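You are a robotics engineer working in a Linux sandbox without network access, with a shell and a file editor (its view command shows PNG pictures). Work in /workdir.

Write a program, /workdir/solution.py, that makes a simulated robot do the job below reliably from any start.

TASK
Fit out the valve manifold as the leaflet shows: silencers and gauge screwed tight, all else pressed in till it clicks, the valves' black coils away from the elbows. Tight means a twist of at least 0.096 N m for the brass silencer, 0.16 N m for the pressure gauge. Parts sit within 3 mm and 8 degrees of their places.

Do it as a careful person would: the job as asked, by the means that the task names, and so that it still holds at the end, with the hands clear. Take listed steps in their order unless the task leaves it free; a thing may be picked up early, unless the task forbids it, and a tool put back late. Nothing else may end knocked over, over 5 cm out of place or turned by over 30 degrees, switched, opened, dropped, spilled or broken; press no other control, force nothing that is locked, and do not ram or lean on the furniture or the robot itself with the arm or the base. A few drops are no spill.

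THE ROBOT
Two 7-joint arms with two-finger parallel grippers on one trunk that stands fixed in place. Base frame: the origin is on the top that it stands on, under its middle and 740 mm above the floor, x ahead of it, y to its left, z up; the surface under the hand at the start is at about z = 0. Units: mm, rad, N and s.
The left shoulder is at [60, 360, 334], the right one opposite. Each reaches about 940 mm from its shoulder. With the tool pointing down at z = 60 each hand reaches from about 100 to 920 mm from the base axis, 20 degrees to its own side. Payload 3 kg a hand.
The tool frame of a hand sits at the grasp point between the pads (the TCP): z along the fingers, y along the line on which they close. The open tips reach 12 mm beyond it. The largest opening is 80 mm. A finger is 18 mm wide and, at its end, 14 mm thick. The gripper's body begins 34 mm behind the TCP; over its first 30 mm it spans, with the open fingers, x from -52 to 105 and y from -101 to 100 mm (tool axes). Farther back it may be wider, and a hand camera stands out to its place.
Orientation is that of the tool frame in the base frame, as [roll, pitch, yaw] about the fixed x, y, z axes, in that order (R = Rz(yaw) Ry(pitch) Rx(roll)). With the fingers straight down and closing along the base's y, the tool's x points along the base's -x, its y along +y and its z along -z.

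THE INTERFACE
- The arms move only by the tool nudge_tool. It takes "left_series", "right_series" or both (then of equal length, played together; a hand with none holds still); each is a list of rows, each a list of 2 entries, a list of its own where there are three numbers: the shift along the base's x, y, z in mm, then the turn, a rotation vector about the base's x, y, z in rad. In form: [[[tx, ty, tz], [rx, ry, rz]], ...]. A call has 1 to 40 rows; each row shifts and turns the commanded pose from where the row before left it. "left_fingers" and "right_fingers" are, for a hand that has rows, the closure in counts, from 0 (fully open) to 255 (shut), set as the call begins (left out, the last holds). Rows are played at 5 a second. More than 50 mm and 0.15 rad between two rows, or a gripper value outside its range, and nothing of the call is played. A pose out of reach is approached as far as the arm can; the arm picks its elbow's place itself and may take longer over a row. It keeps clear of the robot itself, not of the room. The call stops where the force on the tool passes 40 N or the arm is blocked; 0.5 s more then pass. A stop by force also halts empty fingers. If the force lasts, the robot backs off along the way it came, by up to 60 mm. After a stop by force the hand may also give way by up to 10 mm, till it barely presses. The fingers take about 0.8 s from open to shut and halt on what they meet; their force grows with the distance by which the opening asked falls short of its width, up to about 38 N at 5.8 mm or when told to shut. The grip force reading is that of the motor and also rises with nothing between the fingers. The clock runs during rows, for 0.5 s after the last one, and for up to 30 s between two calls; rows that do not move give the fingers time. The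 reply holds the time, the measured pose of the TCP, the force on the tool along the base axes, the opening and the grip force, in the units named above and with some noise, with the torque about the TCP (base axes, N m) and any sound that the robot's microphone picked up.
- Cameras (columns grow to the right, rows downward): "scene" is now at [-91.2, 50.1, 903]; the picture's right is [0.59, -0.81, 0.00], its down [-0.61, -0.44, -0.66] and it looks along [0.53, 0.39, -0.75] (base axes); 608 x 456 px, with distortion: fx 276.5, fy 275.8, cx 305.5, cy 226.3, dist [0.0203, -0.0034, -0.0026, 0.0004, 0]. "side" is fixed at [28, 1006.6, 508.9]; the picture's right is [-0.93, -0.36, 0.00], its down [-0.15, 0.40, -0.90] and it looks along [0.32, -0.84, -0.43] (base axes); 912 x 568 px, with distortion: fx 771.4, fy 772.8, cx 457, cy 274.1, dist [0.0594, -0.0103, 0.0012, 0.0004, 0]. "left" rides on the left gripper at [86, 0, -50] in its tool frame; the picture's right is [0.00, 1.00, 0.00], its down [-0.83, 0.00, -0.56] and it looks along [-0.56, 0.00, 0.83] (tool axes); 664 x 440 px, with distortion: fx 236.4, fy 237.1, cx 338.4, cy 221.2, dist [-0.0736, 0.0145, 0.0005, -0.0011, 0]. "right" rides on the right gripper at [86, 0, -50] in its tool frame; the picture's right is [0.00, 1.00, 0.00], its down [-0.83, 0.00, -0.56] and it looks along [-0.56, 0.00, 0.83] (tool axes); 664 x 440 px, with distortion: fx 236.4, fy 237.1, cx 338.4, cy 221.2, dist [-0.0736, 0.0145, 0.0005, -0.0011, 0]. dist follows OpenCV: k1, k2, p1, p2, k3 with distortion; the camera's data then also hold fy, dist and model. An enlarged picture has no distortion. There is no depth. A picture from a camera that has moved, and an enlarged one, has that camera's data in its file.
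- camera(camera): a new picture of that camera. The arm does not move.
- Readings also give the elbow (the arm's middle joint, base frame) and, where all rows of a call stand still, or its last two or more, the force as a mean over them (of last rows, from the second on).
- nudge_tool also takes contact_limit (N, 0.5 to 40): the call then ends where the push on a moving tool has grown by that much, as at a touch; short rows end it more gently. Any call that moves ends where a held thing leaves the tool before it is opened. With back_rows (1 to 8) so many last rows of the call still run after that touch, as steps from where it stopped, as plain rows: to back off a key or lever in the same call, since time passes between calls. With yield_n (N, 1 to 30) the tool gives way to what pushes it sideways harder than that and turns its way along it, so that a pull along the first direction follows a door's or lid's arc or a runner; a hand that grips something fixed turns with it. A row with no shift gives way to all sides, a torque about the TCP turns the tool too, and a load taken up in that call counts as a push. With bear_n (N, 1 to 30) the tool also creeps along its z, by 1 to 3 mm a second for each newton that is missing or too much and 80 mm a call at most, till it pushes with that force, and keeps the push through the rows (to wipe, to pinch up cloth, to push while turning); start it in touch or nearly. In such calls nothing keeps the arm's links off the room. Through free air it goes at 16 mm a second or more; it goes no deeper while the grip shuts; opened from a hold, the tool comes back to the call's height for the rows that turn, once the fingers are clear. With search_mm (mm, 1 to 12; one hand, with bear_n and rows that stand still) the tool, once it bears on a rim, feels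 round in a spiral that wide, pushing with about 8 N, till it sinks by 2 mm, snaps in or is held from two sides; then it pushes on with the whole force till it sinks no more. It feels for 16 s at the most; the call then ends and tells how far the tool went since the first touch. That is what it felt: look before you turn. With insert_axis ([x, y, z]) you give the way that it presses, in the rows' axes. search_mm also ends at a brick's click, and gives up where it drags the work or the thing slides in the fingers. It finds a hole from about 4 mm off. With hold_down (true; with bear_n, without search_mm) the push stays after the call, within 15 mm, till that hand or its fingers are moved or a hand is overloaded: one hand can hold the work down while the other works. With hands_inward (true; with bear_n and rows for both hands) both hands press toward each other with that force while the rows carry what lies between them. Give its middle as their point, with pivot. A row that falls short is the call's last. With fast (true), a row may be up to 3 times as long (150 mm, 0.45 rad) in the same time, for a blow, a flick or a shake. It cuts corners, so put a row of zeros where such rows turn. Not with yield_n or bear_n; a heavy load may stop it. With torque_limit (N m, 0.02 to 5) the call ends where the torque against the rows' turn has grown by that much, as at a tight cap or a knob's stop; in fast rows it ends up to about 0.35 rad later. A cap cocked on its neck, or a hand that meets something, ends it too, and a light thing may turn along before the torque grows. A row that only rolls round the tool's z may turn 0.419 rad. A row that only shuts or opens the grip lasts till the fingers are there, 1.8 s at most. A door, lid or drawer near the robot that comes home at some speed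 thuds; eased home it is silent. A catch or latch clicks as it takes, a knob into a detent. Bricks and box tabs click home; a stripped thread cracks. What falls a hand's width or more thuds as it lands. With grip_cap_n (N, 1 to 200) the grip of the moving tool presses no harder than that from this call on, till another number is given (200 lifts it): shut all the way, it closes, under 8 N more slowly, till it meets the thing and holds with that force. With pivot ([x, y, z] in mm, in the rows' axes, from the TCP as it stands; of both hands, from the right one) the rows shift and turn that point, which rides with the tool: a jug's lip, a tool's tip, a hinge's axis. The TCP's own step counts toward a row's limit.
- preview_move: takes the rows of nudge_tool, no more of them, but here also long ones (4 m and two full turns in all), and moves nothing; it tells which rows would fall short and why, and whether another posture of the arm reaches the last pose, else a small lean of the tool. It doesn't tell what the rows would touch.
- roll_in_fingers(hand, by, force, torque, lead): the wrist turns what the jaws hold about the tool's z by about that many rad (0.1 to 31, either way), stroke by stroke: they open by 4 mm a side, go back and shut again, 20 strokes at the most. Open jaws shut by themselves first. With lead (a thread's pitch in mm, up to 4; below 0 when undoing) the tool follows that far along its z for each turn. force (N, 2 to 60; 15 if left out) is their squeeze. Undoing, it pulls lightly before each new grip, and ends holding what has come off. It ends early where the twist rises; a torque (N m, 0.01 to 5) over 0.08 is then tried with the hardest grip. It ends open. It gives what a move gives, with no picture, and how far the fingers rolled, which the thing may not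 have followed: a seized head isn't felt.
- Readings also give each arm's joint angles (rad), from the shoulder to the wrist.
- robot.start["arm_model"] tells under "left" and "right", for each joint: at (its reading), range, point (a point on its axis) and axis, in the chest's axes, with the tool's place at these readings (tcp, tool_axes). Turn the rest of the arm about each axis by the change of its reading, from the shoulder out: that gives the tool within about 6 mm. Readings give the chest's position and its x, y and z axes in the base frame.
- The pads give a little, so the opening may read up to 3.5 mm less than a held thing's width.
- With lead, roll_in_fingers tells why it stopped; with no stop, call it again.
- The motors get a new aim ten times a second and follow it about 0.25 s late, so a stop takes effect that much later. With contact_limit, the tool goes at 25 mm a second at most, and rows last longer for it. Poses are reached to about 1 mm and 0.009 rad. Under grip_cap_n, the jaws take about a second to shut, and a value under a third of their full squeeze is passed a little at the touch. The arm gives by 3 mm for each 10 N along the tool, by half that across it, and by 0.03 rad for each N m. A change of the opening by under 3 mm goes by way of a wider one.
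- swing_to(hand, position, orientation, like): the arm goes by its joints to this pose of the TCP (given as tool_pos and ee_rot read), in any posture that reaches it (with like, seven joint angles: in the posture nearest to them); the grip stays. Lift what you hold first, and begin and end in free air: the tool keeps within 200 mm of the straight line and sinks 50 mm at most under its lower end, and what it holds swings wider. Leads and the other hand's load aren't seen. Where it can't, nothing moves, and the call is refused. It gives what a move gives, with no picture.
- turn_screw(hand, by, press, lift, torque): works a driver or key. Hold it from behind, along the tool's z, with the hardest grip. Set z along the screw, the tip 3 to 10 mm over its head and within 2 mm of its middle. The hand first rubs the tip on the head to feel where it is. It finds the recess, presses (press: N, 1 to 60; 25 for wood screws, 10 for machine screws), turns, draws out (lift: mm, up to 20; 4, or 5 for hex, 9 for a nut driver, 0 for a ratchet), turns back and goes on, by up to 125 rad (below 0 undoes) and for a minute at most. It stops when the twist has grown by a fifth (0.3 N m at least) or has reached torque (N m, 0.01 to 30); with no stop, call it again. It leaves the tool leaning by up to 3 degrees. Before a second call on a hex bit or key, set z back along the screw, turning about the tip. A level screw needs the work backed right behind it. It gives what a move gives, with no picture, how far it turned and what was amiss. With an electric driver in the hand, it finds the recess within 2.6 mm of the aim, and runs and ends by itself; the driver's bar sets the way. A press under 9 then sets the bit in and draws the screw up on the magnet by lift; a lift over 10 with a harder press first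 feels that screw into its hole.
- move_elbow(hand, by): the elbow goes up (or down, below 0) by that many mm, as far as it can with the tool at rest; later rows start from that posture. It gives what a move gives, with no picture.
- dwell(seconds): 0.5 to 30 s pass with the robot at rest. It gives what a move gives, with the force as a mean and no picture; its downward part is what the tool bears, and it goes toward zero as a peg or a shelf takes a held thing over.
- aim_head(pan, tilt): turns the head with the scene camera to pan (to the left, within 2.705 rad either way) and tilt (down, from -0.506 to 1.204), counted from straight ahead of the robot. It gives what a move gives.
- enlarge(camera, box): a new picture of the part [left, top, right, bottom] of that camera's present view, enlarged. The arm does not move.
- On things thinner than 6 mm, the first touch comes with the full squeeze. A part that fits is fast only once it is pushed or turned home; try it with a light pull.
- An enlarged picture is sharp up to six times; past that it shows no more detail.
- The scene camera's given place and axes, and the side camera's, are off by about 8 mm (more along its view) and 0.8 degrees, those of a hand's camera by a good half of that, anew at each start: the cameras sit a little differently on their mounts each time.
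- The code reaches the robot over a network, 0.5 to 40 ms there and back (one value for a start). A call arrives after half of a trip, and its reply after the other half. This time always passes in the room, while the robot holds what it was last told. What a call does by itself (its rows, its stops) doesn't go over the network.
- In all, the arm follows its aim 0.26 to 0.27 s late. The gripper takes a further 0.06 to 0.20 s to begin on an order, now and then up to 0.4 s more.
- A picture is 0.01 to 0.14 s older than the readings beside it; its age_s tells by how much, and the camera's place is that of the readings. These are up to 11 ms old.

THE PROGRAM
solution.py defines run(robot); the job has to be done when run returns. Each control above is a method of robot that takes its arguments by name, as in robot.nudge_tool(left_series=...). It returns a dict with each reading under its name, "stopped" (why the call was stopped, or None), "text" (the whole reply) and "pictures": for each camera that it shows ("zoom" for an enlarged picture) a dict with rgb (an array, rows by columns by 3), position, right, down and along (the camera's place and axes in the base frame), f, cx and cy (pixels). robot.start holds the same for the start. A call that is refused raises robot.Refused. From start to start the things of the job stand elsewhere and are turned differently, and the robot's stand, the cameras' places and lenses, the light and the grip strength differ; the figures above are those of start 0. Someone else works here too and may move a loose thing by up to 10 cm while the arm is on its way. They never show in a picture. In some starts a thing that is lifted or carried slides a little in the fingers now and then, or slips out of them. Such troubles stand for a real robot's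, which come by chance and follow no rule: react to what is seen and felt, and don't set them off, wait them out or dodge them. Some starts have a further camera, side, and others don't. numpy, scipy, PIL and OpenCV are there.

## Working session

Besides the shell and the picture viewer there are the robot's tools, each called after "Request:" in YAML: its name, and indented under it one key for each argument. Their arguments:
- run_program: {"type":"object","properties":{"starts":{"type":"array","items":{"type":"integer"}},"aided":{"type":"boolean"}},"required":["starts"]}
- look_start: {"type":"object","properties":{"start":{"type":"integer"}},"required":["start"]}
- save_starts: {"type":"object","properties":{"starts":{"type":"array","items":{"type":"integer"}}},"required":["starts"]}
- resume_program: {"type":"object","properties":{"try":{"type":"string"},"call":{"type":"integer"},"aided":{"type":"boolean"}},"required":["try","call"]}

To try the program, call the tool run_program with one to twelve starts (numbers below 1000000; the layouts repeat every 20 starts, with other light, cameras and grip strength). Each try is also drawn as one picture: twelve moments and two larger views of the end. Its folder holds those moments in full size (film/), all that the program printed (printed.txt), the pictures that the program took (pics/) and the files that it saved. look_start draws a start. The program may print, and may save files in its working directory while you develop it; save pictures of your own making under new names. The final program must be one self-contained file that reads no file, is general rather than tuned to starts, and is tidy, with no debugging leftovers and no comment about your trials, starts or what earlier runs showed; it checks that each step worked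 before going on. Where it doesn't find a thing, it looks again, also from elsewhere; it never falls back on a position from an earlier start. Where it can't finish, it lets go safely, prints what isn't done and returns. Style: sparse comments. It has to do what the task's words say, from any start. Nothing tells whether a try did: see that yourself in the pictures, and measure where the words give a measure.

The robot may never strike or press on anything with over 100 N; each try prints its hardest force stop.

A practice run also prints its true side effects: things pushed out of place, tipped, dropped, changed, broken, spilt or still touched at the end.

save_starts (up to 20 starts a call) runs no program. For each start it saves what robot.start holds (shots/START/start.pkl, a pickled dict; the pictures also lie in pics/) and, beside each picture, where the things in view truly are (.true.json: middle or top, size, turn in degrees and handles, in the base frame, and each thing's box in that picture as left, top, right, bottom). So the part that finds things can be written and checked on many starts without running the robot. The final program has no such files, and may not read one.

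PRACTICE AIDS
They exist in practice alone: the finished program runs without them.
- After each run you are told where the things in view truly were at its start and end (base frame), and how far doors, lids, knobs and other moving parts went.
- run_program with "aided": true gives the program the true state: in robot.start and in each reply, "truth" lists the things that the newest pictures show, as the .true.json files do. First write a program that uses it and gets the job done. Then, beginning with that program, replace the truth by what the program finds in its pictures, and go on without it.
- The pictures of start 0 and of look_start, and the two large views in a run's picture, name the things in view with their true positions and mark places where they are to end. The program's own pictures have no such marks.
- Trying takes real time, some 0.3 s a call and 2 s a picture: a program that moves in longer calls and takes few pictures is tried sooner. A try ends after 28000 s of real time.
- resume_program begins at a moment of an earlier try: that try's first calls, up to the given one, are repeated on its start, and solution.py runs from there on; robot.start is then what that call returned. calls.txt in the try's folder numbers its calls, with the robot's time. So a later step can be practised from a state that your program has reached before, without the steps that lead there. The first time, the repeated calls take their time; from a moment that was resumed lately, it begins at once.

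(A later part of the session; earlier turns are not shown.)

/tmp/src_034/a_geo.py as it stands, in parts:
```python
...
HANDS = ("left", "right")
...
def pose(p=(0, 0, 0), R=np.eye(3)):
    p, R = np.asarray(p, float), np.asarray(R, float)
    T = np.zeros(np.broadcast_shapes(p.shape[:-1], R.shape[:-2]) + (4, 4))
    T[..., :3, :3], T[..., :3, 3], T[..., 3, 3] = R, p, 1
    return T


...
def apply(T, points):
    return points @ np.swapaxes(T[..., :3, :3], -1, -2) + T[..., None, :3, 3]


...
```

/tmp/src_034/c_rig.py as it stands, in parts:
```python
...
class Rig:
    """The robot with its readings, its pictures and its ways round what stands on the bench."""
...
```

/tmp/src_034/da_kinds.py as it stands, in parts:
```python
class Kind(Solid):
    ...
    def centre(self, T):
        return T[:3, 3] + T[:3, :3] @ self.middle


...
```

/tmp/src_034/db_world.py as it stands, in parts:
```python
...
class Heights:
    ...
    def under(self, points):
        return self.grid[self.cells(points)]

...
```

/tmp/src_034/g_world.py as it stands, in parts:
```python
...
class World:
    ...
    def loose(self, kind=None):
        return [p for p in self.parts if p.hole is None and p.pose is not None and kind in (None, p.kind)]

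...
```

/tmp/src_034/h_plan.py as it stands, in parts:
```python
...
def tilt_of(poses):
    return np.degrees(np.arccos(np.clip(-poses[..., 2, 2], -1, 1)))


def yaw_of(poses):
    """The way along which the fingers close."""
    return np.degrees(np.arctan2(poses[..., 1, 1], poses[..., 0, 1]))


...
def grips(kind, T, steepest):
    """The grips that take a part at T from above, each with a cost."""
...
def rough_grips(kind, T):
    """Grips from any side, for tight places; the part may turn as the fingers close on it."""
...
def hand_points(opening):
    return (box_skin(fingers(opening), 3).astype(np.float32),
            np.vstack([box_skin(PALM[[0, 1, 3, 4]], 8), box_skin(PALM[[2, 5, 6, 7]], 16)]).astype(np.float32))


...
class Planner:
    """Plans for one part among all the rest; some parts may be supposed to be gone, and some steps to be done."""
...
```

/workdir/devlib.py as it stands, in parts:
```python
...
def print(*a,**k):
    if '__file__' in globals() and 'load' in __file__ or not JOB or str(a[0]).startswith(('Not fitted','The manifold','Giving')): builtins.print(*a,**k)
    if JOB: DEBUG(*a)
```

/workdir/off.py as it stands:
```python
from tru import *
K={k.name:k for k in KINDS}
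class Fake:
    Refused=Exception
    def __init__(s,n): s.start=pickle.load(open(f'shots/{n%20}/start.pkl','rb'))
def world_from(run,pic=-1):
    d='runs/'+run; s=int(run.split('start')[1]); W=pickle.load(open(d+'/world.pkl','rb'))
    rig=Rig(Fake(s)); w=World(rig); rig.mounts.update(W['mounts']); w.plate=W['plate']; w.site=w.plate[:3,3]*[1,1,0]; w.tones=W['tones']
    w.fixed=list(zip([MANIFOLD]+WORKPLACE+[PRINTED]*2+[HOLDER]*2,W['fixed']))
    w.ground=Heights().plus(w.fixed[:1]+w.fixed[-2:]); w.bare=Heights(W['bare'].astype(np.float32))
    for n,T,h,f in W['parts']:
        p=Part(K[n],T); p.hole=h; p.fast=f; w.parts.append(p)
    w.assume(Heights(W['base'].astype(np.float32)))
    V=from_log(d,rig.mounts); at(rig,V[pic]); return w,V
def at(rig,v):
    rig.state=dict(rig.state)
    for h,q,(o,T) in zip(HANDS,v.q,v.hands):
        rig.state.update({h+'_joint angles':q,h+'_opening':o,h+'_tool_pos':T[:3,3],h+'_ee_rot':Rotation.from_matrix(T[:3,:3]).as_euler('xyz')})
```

```bash
cd /workdir; for r in 029_start55 029_start57 030_start50 030_start59 030_start61 034_start51 034_start68 034_start79 034_start92; do echo "== $r"; grep -n "call.*held thing left" runs/$r/debug.txt | cut -c1-90 | while IFS=: read n rest; do c=$(echo $rest | sed 's/.*call \([0-9]*\).*/\1/'); p=$(head -$n runs/$r/debug.txt | grep " pick " | tail -1 | cut -c1-130); echo "  $p"; echo "     $rest"; tail -n +$n runs/$r/debug.txt | grep " seen " | head -1| cut -c1-100; done; done; sed -n 590,617p runs/034_start68/calls.txt | cut -c1-220
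```

```text
== 029_start55
  1450 #92 [c269] pick blue valve [312.5 479.4  27. ] t1.3 y100 left 4.58 18.00 31.00 1.34 False False
     1481 #93       call 281 nudge_tool left [315.1, 473.0, 79.1] [-0.7, -0.4, -0.1] [-0.03,
1528 #101  seen blue valve [313.9 469.7  26.8] t0.4 y81 1.47 2
== 029_start57
  1269 #96 [c279] pick orange valve [533.3 437.4  26.6] t0.3 y162 left 14.28 18.00 31.00 0.30 False False
     1294 #97       call 292 nudge_tool left [550.6, 433.3, 119.0] [0.2, 0.9, 0.6] [0.0, -0.
1343 #105  seen orange valve [521.  445.5  28.2] t90.3 y-13 1.23 3
== 030_start50
  1076 #72 [c179] pick gauge [403.9 -63.8  32.2] t1.7 y-6 left 1.37 42 55.00 1.67 False False
     1098 #73       call 190 nudge_tool left [403.9, -62.9, 91.9] [-0.9, -0.3, -0.3] [0.01, 
1127 #82  seen gauge [ 363.4 -208.3   16.2] t57.2 y164 1.82 2
  1336 #90 [c253] pick blue valve [326.6 216.4  27.1] t0.7 y113 right 1.67 18.00 31.00 0.73 False False
     1348 #91       call 260 nudge_tool right [327.5, 216.4, 75.1] [0.1, -0.1, -0.6] [0.02, 
1384 #100  seen blue valve [332.2 234.8   9. ] t90.2 y97 1.69 2
== 030_start59
  613 #60 [c123] pick silencer [468.8 -34.   21.9] t0.6 y-3 right 0.77 18 31.00 0.57 False False
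     650 #61       call 132 nudge_tool right [468.7, -33.9, 68.6] [-0.7, 0.8, 1.0] [0.02, 0.
690 #71  seen silencer [469.5 -33.   21.9] t0.2 y1 1.50 2
== 030_start61
  2417 #137 [c528] pick elbow [316.1 323.8  19. ] t0.7 y92 right 1.70 14 27.00 0.66 False False
     2479 #140       call 553 swing_to right [294.8, 321.6, 350.5] [0.4, 0.4, -0.3] [0.0, 0
2512 #149  seen elbow [264.1 300.9  11.2] t106.5 y-79 1.73 2
  2522 #149 [c569] pick elbow [459.2 -50.4   7.9] t69.2 y161 left 16.94 28.00 41.00 10.00 True False
     2582 #152       call 593 swing_to left [257.1, -81.0, 90.4] [0.9, 0.2, -0.1] [0.01, -0
2615 #160  seen elbow [ 328.9 -118.6    7.6] t69.0 y-61 1.74 2
== 034_start51
  1113 #99 [c347] pick orange valve [259.9   9.4  25.7] t1.1 y-60 right 0.66 56.00 69.00 1.11 False False
     1132 #100       call 358 nudge_tool right [259.8, 9.7, 65.6] [-0.1, 0.4, -0.3] [-0.01,
1151 #108  seen orange valve [260.6  26.3   8.9] t90.4 y-72 1.75 2
  1490 #135 [c543] pick elbow [381.9 267.1  19.6] t0.4 y-175 right 1.69 14 27.00 0.44 False False
     1500 #136       call 552 nudge_tool right [378.0, 267.1, 82.9] [-0.2, -0.6, -0.5] [0.0
1520 #146  seen elbow [377.4 250.5   6.7] t90.8 y-136 1.78 2
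== 034_start68
  818 #71 [c182] pick silencer [250.5  -9.8   8.5] t89.9 y85 left 5.43 20.80 33.80 0.07 False False
     844 #72       call 194 nudge_tool left [239.9, -8.7, 75.1] [0.5, -0.2, 0.0] [-0.02, -0.
863 #80  seen plug [324.8  58.2   6.7] t87.9 y150 1.78 2
  1519 #117 [c406] pick orange valve [259.3  -9.8  26.8] t1.0 y-91 right 0.69 56.00 69.00 0.99 False False
     1538 #118       call 420 swing_to left [360.0, 302.2, 1051.8] [7.7, -0.9, -1.7] [-0.04
1569 #126  seen orange valve [260.5  -9.1  26.3] t0.6 y-92 1.69 2
  1918 #149 [c594] pick elbow [487.6  -6.   19.1] t1.5 y-86 right 6.96 14 27.00 1.47 False False
     1978 #152       call 615 swing_to right [577.5, -0.1, 229.5] [-0.2, 0.0, -0.5] [0.01, 
2006 #158  seen elbow [610.8  10.8   5.6] t89.7 y-42 1.82 2
  1918 #149 [c594] pick elbow [487.6  -6.   19.1] t1.5 y-86 right 6.96 14 27.00 1.47 False False
     1979 #152       call 616 nudge_tool right [577.5, -0.1, 229.6] [-0.1, 0.2, -0.2] [-0.0
2006 #158  seen elbow [610.8  10.8   5.6] t89.7 y-42 1.82 2
== 034_start79
  1215 #81 [c263] pick orange valve [375.6 531.1  26.2] t0.5 y128 left 12.58 18.00 31.00 30.53 False False
     1236 #82       call 277 swing_to left [509.8, 376.8, 221.2] [0.4, -0.8, -0.5] [0.02, 0.
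1256 #91  seen orange valve [475.3 481.   18.5] t56.3 y87 1.51 2
== 034_start92
  1197 #86 [c304] pick orange valve [433.8 631.9  27.2] t1.0 y-67 left 11.38 18.00 31.00 0.99 False False
     1212 #87       call 315 nudge_tool left [435.1, 625.8, 72.2] [0.2, 0.1, 0.4] [0.0, 0.0
1232 #94  seen orange valve [409.5 624.8   9.2] t90.5 y-66 1.70 2
590 1472.9 s nudge_tool
591 1474.4 s nudge_tool
592 1476.0 s nudge_tool
593 1476.8 s nudge_tool
594 1476.8 s enlarge
595 1486.3 s nudge_tool
596 1489.4 s swing_to
597 1491.4 s swing_to
598 1491.5 s enlarge
599 1492.5 s nudge_tool
600 1495.1 s nudge_tool
601 1496.1 s nudge_tool
602 1497.7 s nudge_tool
603 1498.5 s nudge_tool
604 1499.3 s nudge_tool
605 1502.8 s swing_to
606 1505.0 s swing_to
607 1506.7 s swing_to
608 1507.9 s swing_to
609 1507.9 s enlarge
610 1508.1 s enlarge
611 1510.7 s swing_to
612 1512.1 s swing_to
613 1514.1 s swing_to
614 1516.3 s swing_to
615 1518.7 s swing_to
616 1519.5 s nudge_tool
617 1521.4 s nudge_tool
```

```bash
cd /workdir; cat src/b_arm.py | head -150; cat src/da_kinds.py
```

```text
# ---------------------------------------------------------------- the robot's own shape and reach

CAMERA = pose([86, 0, -50], np.array([[0, 1, 0], [-0.8269, 0, -0.5624], [-0.5624, 0, 0.8269]]).T)
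PALM = np.array([[[-21, -97, -60], [21, 97, -34]],
                 [[-14, -103, -100], [14, 103, -38]],
                 [[-29, -92, -105], [29, 92, -60]],
                 [[-53, -18, -85], [-20, 18, -43]],
                 [[67, -17, -92], [117, 17, -44]],
                 [[20, -10, -112], [86, 10, -60]],
                 [[-45, -45, -165], [45, 45, -105]],
                 [[-36, -92, -148], [36, 90, -105]]], float)
PALM_SKIN = box_skin(PALM, 25)

# Spheres that cover the right arm with all joints at zero: link, centre from the shoulder, radius.
SPHERES = np.array([
    (0, 0, 0, -300, 78), (0, 0, 0, -250, 74), (0, 0, 0, -200, 66), (0, 0, 0, -155, 62),
    (1, 0, 0, -110, 64), (1, 0, -25, -60, 62), (1, 0, 25, -60, 62), (1, 0, -68, 0, 60), (1, 0, 68, 0, 60),
    (1, 0, 0, 0, 60), (2, 0, 0, 100, 70), (2, 0, 0, 190, 62),
    (3, 20, 0, 260, 70), (3, 82, -52, 316, 62), (3, 82, 52, 316, 62),
    (4, 0, 0, 400, 70), (4, 0, 0, 480, 62), (5, 0, 20, 530, 60),
    (5, 0, 75, 580, 45), (5, 0, 80, 640, 42), (5, 0, 70, 700, 56),
    (6, 0, 0, 700, 54), (6, -45, 0, 700, 50), (6, -88, 0, 655, 48), (6, -88, 0, 720, 48)], float)
LINK, RADIUS = SPHERES[:, 0].astype(int), SPHERES[:, 4]


def fingers(opening):
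    h = opening / 2
    one = np.array([[[-9, h, -6], [9, h + 14.5, 12]],
                    [[-10.7, h + 8, -14], [10.7, h + 20.5, -6]],
                    [[-10.7, h + 9, -21], [10.7, h + 24, -14]],
                    [[-10.7, h + 9, -34], [10.7, h + 27, -21]]])
    other = one.copy()
    other[:, :, 1] = -one[:, ::-1, 1]
    return np.vstack([one, other])


@functools.lru_cache(maxsize=None)
def hand_skin(opening, spacing):
    """Points all over a hand, more widely spaced farther from the fingers."""
    parts = (fingers(opening), 1), (PALM[[0, 1, 3, 4]], 2), (PALM[[2, 5, 6, 7]], 5)
    return np.vstack([box_skin(boxes, min(spacing * k, 20)) for boxes, k in parts]).astype(np.float32)


class Arm:
    """Seven joints: the first three meet in the shoulder, the fifth and sixth in the wrist."""

    def __init__(self, model, chest):
        self.at = np.array(model["at"])
        self.low, self.high = np.array(model["range"]).T
        self.points = np.array(model["point"]) + chest
        self.axes = unit(model["axis"])
        self.tool = pose(np.array(model["tcp"]) + chest,
                         Rotation.from_matrix(np.array(model["tool_axes"]).T).as_matrix())
        self.shoulder, self.wrist = (
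            self.points[j] + self.axes[j] * ((self.points[j + 1] - self.points[j]) @ self.axes[j]) for j in (0, 4))
        stretched = inverse(self.links(np.zeros((1, 7)))[0, LINK])
        mirror = [1, -np.sign(self.shoulder[1]), 1]
        self.centres = apply(stretched, (SPHERES[:, 1:4] * mirror + self.shoulder)[:, None])

    def joint(self, j, change):
        cross, change = np.cross(np.eye(3), self.axes[j]), change[:, None, None]
        R = np.eye(3) + np.sin(change) * cross + (1 - np.cos(change)) * (cross @ cross)
        return pose(self.points[j] - R @ self.points[j], R)

    def links(self, q):
        frames = [np.broadcast_to(np.eye(4), (len(q), 4, 4))]
        for j in range(7):
            frames.append(frames[-1] @ self.joint(j, q[:, j] - self.at[j]))
        return np.stack(frames, 1)

    def tcp(self, q):
        return self.links(np.atleast_2d(q))[:, 7] @ self.tool

    def body(self, q):
        """Sphere centres and tool poses for joint angles (n, 7)."""
        frames = self.links(q)
        return apply(frames[:, LINK], self.centres)[:, :, 0], frames[:, 7] @ self.tool

    def slack(self, q):
        return np.minimum(q - self.low, self.high - q)

    def awkwardness(self, q):
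        tight = np.maximum(0.45 - self.slack(q), 0)
        straight = np.maximum(0.9 - q[..., 3], 0)
        return 0.8 * q[..., 2] ** 2 + 10 * ((tight ** 2).sum(-1) + straight ** 2) + 0.25 * np.abs(q[..., 4])

    def solve(self, T, last):
        """All postures for tool poses T with the last joint's angles: the pose's index and the joints."""
        def moved(U, point):
            return apply(U, point[None])[:, 0]

        forearm = T @ inverse(self.tool) @ self.joint(6, self.at[6] - last)
        upper, lower = np.cross(self.axes[3], [self.shoulder, self.wrist] - self.points[3])
        span = ((moved(forearm, self.wrist) - self.shoulder) ** 2).sum(1)
        cosine = (upper @ upper + lower @ lower - span) / 2 / np.linalg.norm(upper) / np.linalg.norm(lower)
        index = np.flatnonzero(np.abs(cosine) < 1)
        folded = angle_about(self.axes[3], lower, upper)
        elbow = folded - np.sign(folded) * np.arccos(cosine[index])
        k, q5, q6 = two_turns(self.axes[4], self.axes[5], moved(inverse(forearm[index]), self.shoulder) - self.wrist,
                              moved(self.joint(3, -elbow), self.shoulder) - self.wrist)
        index, rest = index[k], np.c_[elbow[k], q5, q6]
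        R = (forearm[index] @ inverse(self.joint(3, elbow[k]) @ self.joint(4, q5) @ self.joint(5, q6)))[:, :3, :3]
        k, q1, q2 = two_turns(self.axes[0], self.axes[1], np.tile(self.axes[2], (len(R), 1)), R @ self.axes[2])
        left = np.swapaxes((self.joint(0, q1) @ self.joint(1, q2))[:, :3, :3], 1, 2) @ R[k]
        q3 = angle_about(self.axes[2], self.axes[1], left @ self.axes[1])
        q = np.c_[q1, q2, q3, rest[k], last[index[k]] - self.at[6]] + self.at
        start = (self.low + self.high) / 2 - np.pi
        q = (q - start) % (2 * np.pi) + start
        good = self.slack(q).min(1) > 0.05
        return index[k][good], q[good]

    def postures(self, T):
        last = np.linspace(self.low[6] + 0.1, self.high[6] - 0.1, 56)
        index, q = self.solve(np.repeat(T, len(last), 0), np.tile(last, len(T)))
        if len(T) == 1 and len(q) < 30:
            # A stretched arm swivels far for a small turn of its last joint.
            finer = (np.unique(q[:, 6])[:, None] + np.linspace(-0.04, 0.04, 5)).ravel()
            index, q = self.solve(np.repeat(T, len(finer), 0), finer)
            return 0 * index, q
        return index // len(last), q

    def follow(self, T, q):
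        """For tool poses T, the postures nearest to the postures q; NaN where there is none."""
        changes = np.array([-0.3, -0.2, -0.1, -0.05, -0.02, 0, 0.02, 0.05, 0.1, 0.2, 0.3])
        index, found = self.solve(np.repeat(T, len(changes), 0), (q[:, 6:] + changes).ravel())
        index //= len(changes)
        way = np.linalg.norm(found - q[index], axis=1)
        order = np.argsort(-way)
        order = order[way[order] < 1.2]
        nearest = np.full(q.shape, np.nan)
        nearest[index[order]] = found[order]
        return nearest

    def self_clearance(self, centres, tools):
        near, far = LINK <= 2, LINK >= 5
        outer = np.concatenate([apply(tools, PALM_SKIN), centres[:, far]], 1)
        radii = np.r_[np.zeros(len(PALM_SKIN)), RADIUS[far]]
        return (distances(centres[:, near], outer) - RADIUS[near, None] - radii).min((1, 2))


class Kind(Solid):
    """A sort of part. Its origin lies on its seat, z points up from there and x towards a valve's coil.

    A hold is the axis that the fingers close along (None round a shaft), the box between them, and a cost.
    Entry is how far it drops into its hole by itself, and the button is where a fingertip presses it home.
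    """

    def __init__(self, name, pieces, holds, repeat=360, torque=0.0, lead=0.0, entry=8.0, cues=(0,), button=(0, 0, 0)):
        super().__init__(*pieces)
        self.name, self.holds, self.repeat, self.cues = name, holds, repeat, cues
        self.torque, self.lead, self.entry, self.button = torque, lead, entry, np.array(button)
        self.stem = -self.low[2]
        self.skin = np.vstack([corners[::len(corners) // 24 + 1] for corners in self.corners])

    def surface(self):
        points, _, outside, _ = self.looks
        return np.vstack([self.hull, points[~outside][::25]])

    def centre(self, T):
        return T[:3, 3] + T[:3, :3] @ self.middle


def shaft(radius, low, high, cost=0.0):
    return None, [-radius, -radius, low], [radius, radius, high], cost


def module(name, height, pieces, upright_hold):
    pins = [("metal", rod(4.5, -12, 0, (1, 0))), ("metal", rod(3, -12, 0, (1, 0)) + 30 * X)]
    body = [-13, -9, 0], [43, 9, height]
    return Kind(name, pieces + pins, [(Y, *body, 0), (X, *body, 0.4), upright_hold], button=(12, 0, height))


def valve(colour):
    return module(colour + " valve", 34, [(colour, block([-13, -9, 0], [23, 9, 34], 0.6)),
                                          ("black", block([23, -9, 0], [43, 9, 42], 0.8))],
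                  (Z, [-5, -5, -12], [5, 5, 34.5], 3))


BLUE, ORANGE, GREEN = valve("blue"), valve("orange"), valve("green")
BLANK = module("blanking module", 18, [("cream", block([-13, -9, 0], [43, 9, 18], 0.6)),
                                       ("black", block([34.5, -9.1, 17], [38.5, 9.1, 18.1]))],
               (Z, [7, -9, 0], [24.5, 9, 18], 1.5))
SILENCER = Kind("silencer", [("brass", rod(9, 7.5, 37, (0, 1.5))), ("brass", rod(10.4, 0, 7.5, (0.3, 0.3), 6)),
                             ("brass", rod(4.8, -9, 0, (0.7, 0)))],
                [shaft(9, 8, 36), shaft(10.4, 0, 8, 0.8)], repeat=60, torque=0.096, lead=1.2, entry=5)
GAUGE = Kind("gauge", [("black", rod(21, 12, 34, (2, 2), 48)), ("brass", rod(9.25, 0, 12, (0.3, 0), 6)),
                       ("brass", rod(6.5, -9, 0, (0.7, 0))), ("paper", rod(18.4, 33, 34.1, n=48))],
             [shaft(21, 14, 32), shaft(9.25, 0, 12, 1.5)], repeat=60, torque=0.16, lead=1.4, entry=3.3, cues=(0, 3))
ELBOW = Kind("elbow", [("grey", rod(7, 0, 24, (0.3, 2))), ("grey", rod(4, -14, 0, (1, 0))),
                       ("grey", rod(6.1, 0, 13) @ turn(Y, 90) + 16 * Z),
                       ("blue", rod(6.1, 13, 15.5, (0.3, 0.3)) @ turn(Y, 90) + 16 * Z)],
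             [shaft(7, 0, 22), shaft(4, -13, 0, 1.5), (X, [-15.5, -5, 11], [7, 5, 21], 1)],
             cues=(0, 3), button=(0, 0, 24))
PLUG = Kind("plug", [("red", rod(7, 0, 16)), ("red", rod(8, 16, 20, (0.3, 1))), ("red", rod(4, -14, 0, (1, 0)))],
            [shaft(7, 0, 16), shaft(8, 6, 20), shaft(4, -13, 0, 1.5)], repeat=1, button=(0, 0, 20))
KINDS = (SILENCER, GAUGE, BLUE, ORANGE, BLANK, GREEN, ELBOW, PLUG)

# The leaflet's steps: what goes into which hole.
STEPS = [(SILENCER, 12), (SILENCER, 13), (GAUGE, 14), (BLUE, 1), (ORANGE, 4), (BLANK, 7), (GREEN, 10),
         (ELBOW, 0), (ELBOW, 3), (ELBOW, 9), (PLUG, 6)]

MANIFOLD = Solid(("metal", block([-48, -130, -26], [48, 130, 0], 1)), ("metal", block([-11, -146, -26], [11, 146, -18])))
HOLDER = Solid(("dark", block([-42, -108, 0], [42, 108, 20], 1)))
LEAFLET = Solid(("paper", np.array([[x, y, z] for y in (-210, 210) for x, z in ((0, 0), (193, 0), (193, 265))], float)))
```

```bash
cd /workdir; cat > y11.py <<'EOF'
from off import *
import sys, collections
for run,kind in (('034_start79',K['orange valve']),):
    w,V=world_from(run); w.known=w.base
    for h in HANDS: w.rig.state[h+'_joint angles']=Rig.PARKED[h]; w.rig.state[h+'_opening']=20
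    p=w.loose(kind)[0]
    for q in w.parts: print(q.kind.name,q.hole,q.kind.centre(q.pose).round())
    print([T[:3,3].round() for s,T in w.fixed[-2:]])
    P=Planner(w,p,None)
    for rough in (False,True):
        opts=rough_grips(kind,p.pose) if rough else grips(kind,p.pose,47)
        rows=[]
        for cost,g in opts:
            T=p.pose@g.pose
            tips,palm=hand_points(round(g.width+5))
            a=apply(T,tips); b=apply(T,palm)
            ha=a[:,2]-P.maps[2].under(a); hb=b[:,2]-P.maps[5].under(b)
            rows.append((min(ha.min()-1.3,hb.min()-2),round(cost,1),g.width,tilt_of(T).round(),yaw_of(T).round(),T[:3,2].round(2),T[:3,3].round(),ha.min().round(1),a[ha.argmin()].round(),hb.min().round(),b[hb.argmin()].round()))
        rows.sort(key=lambda r:-r[0])
        for r in rows[:12]: print(*r[1:])
        print()
EOF
timeout 500 python y11.py
```

```text
silencer 12 [224. 359.  40.]
silencer 13 [276. 359.  40.]
gauge 14 [250. 147.  39.]
blue valve 1 [264. 313.  41.]
blanking module None [403. 291.  23.]
green valve None [265. 441.  26.]
elbow None [451.  57.  19.]
elbow None [358. 231.  19.]
elbow None [328. 303.  19.]
plug None [349. -26.  17.]
orange valve None [475. 481.  18.]
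[array([405., 125.,  -0.]), array([409., 369.,  -0.])]
2.3 56.0 34.0 87.0 [-0.55 -0.06 -0.83] [471. 483.  36.] 12.0 [460. 453.  31.] -44.0 [538. 463.  45.]
2.6 56.0 34.0 87.0 [-0.55 -0.06 -0.83] [472. 483.  38.] 14.3 [459. 453.  34.] -44.0 [539. 463.  47.]
2.0 56.0 34.0 87.0 [-0.55 -0.06 -0.83] [470. 483.  35.] 9.8 [459. 453.  30.] -44.0 [476. 584.  64.]
1.8 56.0 34.0 87.0 [-0.55 -0.06 -0.83] [469. 483.  33.] 7.7 [460. 449.  27.] -46.0 [475. 584.  62.]
2.9 56.0 34.0 87.0 [-0.55 -0.06 -0.83] [464. 484.  36.] 7.7 [460. 449.  27.] -47.0 [476. 584.  61.]
1.7 56.0 19.0 87.0 [-0.32 -0.09 -0.94] [473. 483.  35.] 9.8 [459. 453.  30.] -48.0 [475. 584.  60.]
2.4 56.0 19.0 87.0 [-0.32 -0.09 -0.94] [467. 484.  37.] 9.8 [459. 453.  30.] -48.0 [476. 584.  60.]
1.9 56.0 7.0 87.0 [-0.06 -0.11 -0.99] [469. 484.  37.] 9.2 [458. 453.  29.] -48.0 [476. 584.  60.]
2.6 56.0 7.0 87.0 [-0.06 -0.11 -0.99] [463. 484.  37.] 9.2 [458. 453.  29.] -48.0 [477. 583.  60.]
1.4 56.0 19.0 87.0 [-0.32 -0.09 -0.94] [472. 483.  33.] 7.9 [458. 452.  28.] -49.0 [475. 583.  59.]
2.1 56.0 19.0 87.0 [-0.32 -0.09 -0.94] [466. 483.  35.] 7.9 [458. 452.  28.] -50.0 [476. 583.  58.]
1.9 56.0 7.0 87.0 [-0.06 -0.11 -0.99] [475. 483.  35.] 17.4 [485. 526.  17.] -50.0 [475. 583.  58.]

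6.5 62.0 30.0 -75.0 [ 0.48  0.13 -0.87] [487. 484.  32.] -25.5 [513. 441.  26.] 15.0 [514. 390.  72.]
6.5 62.0 30.0 105.0 [ 0.48  0.13 -0.87] [487. 484.  32.] -25.5 [513. 441.  26.] -8.0 [373. 435.  12.]
3.4 58.0 0.0 90.0 [ 0.  0. -1.] [458. 484.  42.] 9.7 [458. 440.  30.] -28.0 [472. 587.  80.]
3.4 58.0 0.0 -90.0 [ 0.  0. -1.] [458. 484.  42.] 9.7 [455. 452.  30.] -28.0 [444. 587.  80.]
3.1 58.0 5.0 90.0 [-0.09  0.   -1.  ] [460. 484.  42.] 9.9 [459. 449.  30.] -29.0 [477. 587.  79.]
3.1 58.0 5.0 -90.0 [-0.09  0.   -1.  ] [460. 484.  42.] 9.9 [459. 452.  30.] -29.0 [477. 587.  79.]
5.6 60.0 35.0 -90.0 [-0.57  0.   -0.82] [469. 483.  39.] 11.0 [459. 451.  31.] -30.0 [479. 586.  78.]
4.5 24.0 45.0 -115.0 [ 0.64 -0.3  -0.71] [466. 466.  45.] 10.0 [457. 442.  30.] -30.0 [462. 582.  78.]
4.5 24.0 45.0 65.0 [ 0.64 -0.3  -0.71] [466. 466.  45.] 10.0 [456. 439.  30.] -30.0 [462. 582.  78.]
3.2 58.0 5.0 90.0 [ 0.09  0.   -1.  ] [456. 484.  41.] 8.7 [448. 438.  29.] -30.0 [438. 587.  78.]
3.2 58.0 5.0 -90.0 [ 0.09  0.   -1.  ] [456. 484.  41.] 8.7 [448. 452.  29.] -30.0 [438. 587.  78.]
3.6 58.0 5.0 95.0 [ 0.09  0.01 -1.  ] [455. 483.  41.] 8.6 [451. 436.  29.] -30.0 [429. 584.  78.]
```

```bash
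cd /workdir; cat mock.py; cat tru.py | head -40; grep -n "def stances\|def rests\|def settle\|def lying\|^def " src/f_find.py src/d0_things.py; ls runs | tr '\n' ' '
```

```text
from plan0 import *
import plan0, load
g=load.__dict__
class Mock:
    Refused=KeyboardInterrupt
    def __init__(s,rig): s.rig=rig; s.start=rig.robot.start; s.st=dict(s.start); s.cmd={h:rig.tool(h) for h in HANDS}; s.want=None
    def put(s,h,T,q): s.st.update({h+'_joint angles':q,h+'_tool_pos':T[:3,3],h+'_ee_rot':Rotation.from_matrix(T[:3,:3]).as_euler('xyz')}); s.cmd[h]=T
    def rep(s,**k): return {**s.st,'stopped':None,**k}
    def swing_to(s,hand,position,orientation,like): s.put(hand,pose(position,Rotation.from_euler('xyz',orientation).as_matrix()),np.array(like)); return s.rep()
    def nudge_tool(s,**k):
        h='left' if 'left_series' in k else 'right'; T=s.cmd[h]; q=np.array(s.st[h+'_joint angles']); extra={}
        rows=k[h+'_series']
        if k.get('bear_n',0)>15: extra['heard']='snap'
        for r in rows:
            T=stepped(T,np.ravel(r)*1.); q1=s.rig.arms[h].follow(T[None],q[None])[0]
            if np.isnan(q1[0]): DEBUG('OUT OF REACH',h,T[:3,3],q)
            else: q=q1
        s.put(h,T,q)
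        if h+'_fingers' in k:
            o=80*(1-k[h+'_fingers']/255); s.st[h+'_opening']=o if o>1 else s.want or 0
        return s.rep(**extra)
    def roll_in_fingers(s,**k): return s.rep(stopped='rose to the torque')
    def enlarge(s,camera,box): return {'pictures':{'zoom':s.start['pictures'][camera]}}
g['keep']=lambda *a,**k:None; World.sight=lambda *a,**k:None; g['mark']=lambda k,T,*a,**o:(T,1.5-T[2,3]/1e3-abs(T[1,0])/10); g['fit_held']=lambda k,T,*a:(T,1.5)
def insp(w,p): w.close_view(p,[]); return True
World.inspect=insp; World.begin=lambda w:None; g['save']=lambda:None; g['NOTE']=lambda *a:None
od=Job.descend
def de(j,v): j.rig.robot.want=v.grip.width-1; od(j,v)
Job.descend=de
FAILS=[]
def world_of(s,wo=world_of):
    if s!=56: return wo(s)
    from off import world_from
    w,V=world_from('029_start56'); w.known=w.base
    L=[(BLUE,262,352,27,-34),(ORANGE,307,418,27,-106),(GREEN,529,421,27,79),(BLANK,332,96,15,-20),(ELBOW,315,217,19,67),(ELBOW,453,-35,19,-107),(ELBOW,154,139,19,-98),(PLUG,189,309,17,-92),(SILENCER,320,-17,23,29),(SILENCER,493,-104,23,-159),(GAUGE,352,-75,22,-108)]
    w.parts=[Part(k,standing({'centre':c,'yaw':y},k)) for k,*c,y in L]; w.update(); return w
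oroute=Rig.route
def route(r,h,goal,direct):
    t=time.time()
    try: return oroute(r,h,goal,direct)
    except Trouble:
        FAILS.append((h,goal,dict(r.state),dict(r.loads),r.floor.grid.astype(np.float16))); pickle.dump(FAILS[:6],open(f'/tmp/fails{s}.pkl','wb')); DEBUG('NOROUTE',h,r.joints(h),goal,r.joints(OTHER[h]),time.time()-t); raise
Rig.route=route
for s in map(int,sys.argv[1:] if __name__=='__main__' else []):
    w=world_of(s); j=Job(w.rig.robot); j.rig=w.rig; j.world=w; w.rig.robot=Mock(w.rig); out=[]; t0=time.time()
    g['DEBUG']=lambda *a:open(f'/tmp/mock{s}.txt','a').write(' '.join(map(str,a))+'\n'); DEBUG=g['DEBUG']; open(f'/tmp/mock{s}.txt','w')
    for h in HANDS: w.rig.robot.put(h,w.rig.arms[h].tcp(w.rig.PARKED[h])[0],w.rig.PARKED[h]); w.rig.aims[h]=w.rig.robot.cmd[h]
    w.rig.state=w.rig.robot.rep()
    def say(*a):
        DEBUG(*a)
        if a[0]=='pick': out.append('\n  '[:0]+a[1].split()[0][:3]+a[2][0]+'R'*a[7]+'A'*a[8])
        if a[0] in('pass','put','fasten'): out.append(a[0])
        if a[0]=='TROUBLE': out.append(f'!{a[1]}!')
    g['SAY']=say; g['print']=lambda *a:None
    try: j.work()
    except Hopeless as e: out=out[:40]+[str(e)]
    j.finish(); sys.stdout.write(f"{s} {time.time()-t0:.0f}s {' '.join(out)} {j.undone()}\n"); sys.stdout.flush()
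from load import *
from raw import MAN
NAMES={'blue valve':BLUE,'orange valve':ORANGE,'green valve':GREEN,'blanking module':BLANK,'brass silencer':SILENCER,'pressure gauge':GAUGE,'elbow connector':ELBOW,'stop plug':PLUG}
def standing(t,k,dy=90):
    R=turn(Z,t['yaw']+dy); return pose(np.array(t['centre'])-R@k.middle,R)
def data(s):
    d=glob.glob(f'runs/01[89]_start{s}')[0]
    m,plate=pickle.load(open(d+'/cal.pkl','rb')); V=from_log(d,m); tr={}
    for v in V:
        for t in v.truth or []:
            if 'centre' in t: tr[t['name'],tuple(t['centre'])]=t
    return V,plate,list(tr.values())
def report(k,T,mark,tr):
    c=apply(T,k.middle[None])[0]; ts=[t for t in tr if NAMES.get(t['name']) is k]
    t=min(ts,key=lambda t:np.linalg.norm(t['centre']-c)) if ts else None
    if t is None or np.linalg.norm(t['centre']-c)>25:
        u=min(tr,key=lambda t:np.linalg.norm(t['centre']-c))
        return f"[F:{u['name'].split()[-1][:4] if np.linalg.norm(u['centre']-c)<35 else c.round()} {mark:.2f}]"
    tilt=np.degrees(np.arccos(np.clip(T[2,2],-1,1))); yaw=np.degrees(np.arctan2(T[1,0],T[0,0]))
    dy=(yaw-t['yaw']-90+180)%360-180 if k.repeat==360 and t['tilt']<10 else 0
    return f"[{mark:.2f} d{np.linalg.norm(t['centre']-c):.1f}"+(f" t{tilt:.0f}/{t['tilt']}" if tilt>3 or t['tilt'] else "")+(f" y{dy:.0f}]" if abs(dy)>2 else "]")
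src/f_find.py:8:def tones(view):
src/f_find.py:14:def bench_tone(views, site):
src/f_find.py:25:def hand_solid(opening):
src/f_find.py:71:def agreement(solid, poses, sights):
src/f_find.py:88:def showing(sights, point, radius):
src/f_find.py:92:def unrest(kind, poses, ground):
src/f_find.py:103:def climb(solid, poses, sights, spread, ground=None, rounds=12, tries=20):
src/f_find.py:123:def resting_poses(kind, piece, spot, floor):
src/f_find.py:139:def likely_spots(kind, piece, sights, region):
src/f_find.py:163:def refine(solid, T, sights, reaches=(2, 1.2, 0.7, 0.5), stiffness=(0.3,) * 6, axes=np.eye(3)):
src/f_find.py:201:def quality(solid, T, sights):
src/f_find.py:206:def unlike(kind, A, B):
src/f_find.py:211:def mark(kind, T, sights, ground=None, **options):
src/f_find.py:217:def distinct(kind, poses):
src/f_find.py:225:def examine(kind, piece, spot, sights, ground, effort):
src/f_find.py:242:def polish(kind, T, sights, ground):
src/f_find.py:256:def fit_held(kind, expected, sights, tool):
src/f_find.py:270:def search(kind, sights, region, ground, count):
src/f_find.py:285:def find_fixture(solid, sights, region):
src/f_find.py:293:def clutter(sights, region):
src/d0_things.py:27:def ring(radius, z, n=24):
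src/d0_things.py:32:def rod(radius, low, high, bevels=(0, 0), n=24):
src/d0_things.py:37:def block(low, high, bevel=0.0):
src/d0_things.py:88:def sample(image, pixels):
src/d0_things.py:94:def depths(solid, T, view, pixels):
src/d0_things.py:99:def outline(solid, T, view, spacing):
src/d0_things.py:122:def find_edges(view, pixels, normals, reach):
002_start0 003_start0 004_start0 005_start0 006_start2 007_start1 007_start3 008_start0 008_start12 008_start13 008_start14 008_start2 008_start5 008_start8 008_start9 009_start1 010_start1 011_start1 011_start2 012_start6 013_start10 014_start10 015_start4 016_start12 017_start27 018_start20 018_start21 018_start22 018_start25 018_start28 018_start29 018_start32 018_start33 018_start34 018_start37 019_start10 019_start11 019_start2 019_start6 020_start10 020_start11 020_start2 021_start10 021_start11 021_start2 022_start10 022_start11 022_start16 023_start10 023_start11 024_start10 024_start11 024_start15 024_start2 025_start19 026_start11 027_start0 027_start1 027_start10 027_start12 027_start15 027_start3 027_start4 027_start5 027_start6 027_start7 027_start8 027_start9 028_start40 028_start41 028_start43 028_start44 028_start45 028_start46 028_start47 029_start48 029_start49 029_start53 029_start54 029_start55 029_start56 029_start57 030_start42 030_start50 030_start52 030_start58 030_start59 030_start61 030_start76 031_start12 032_start12 033_start1 034_start51 034_start68 034_start70 034_start72 034_start75 034_start79 034_start92 
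```

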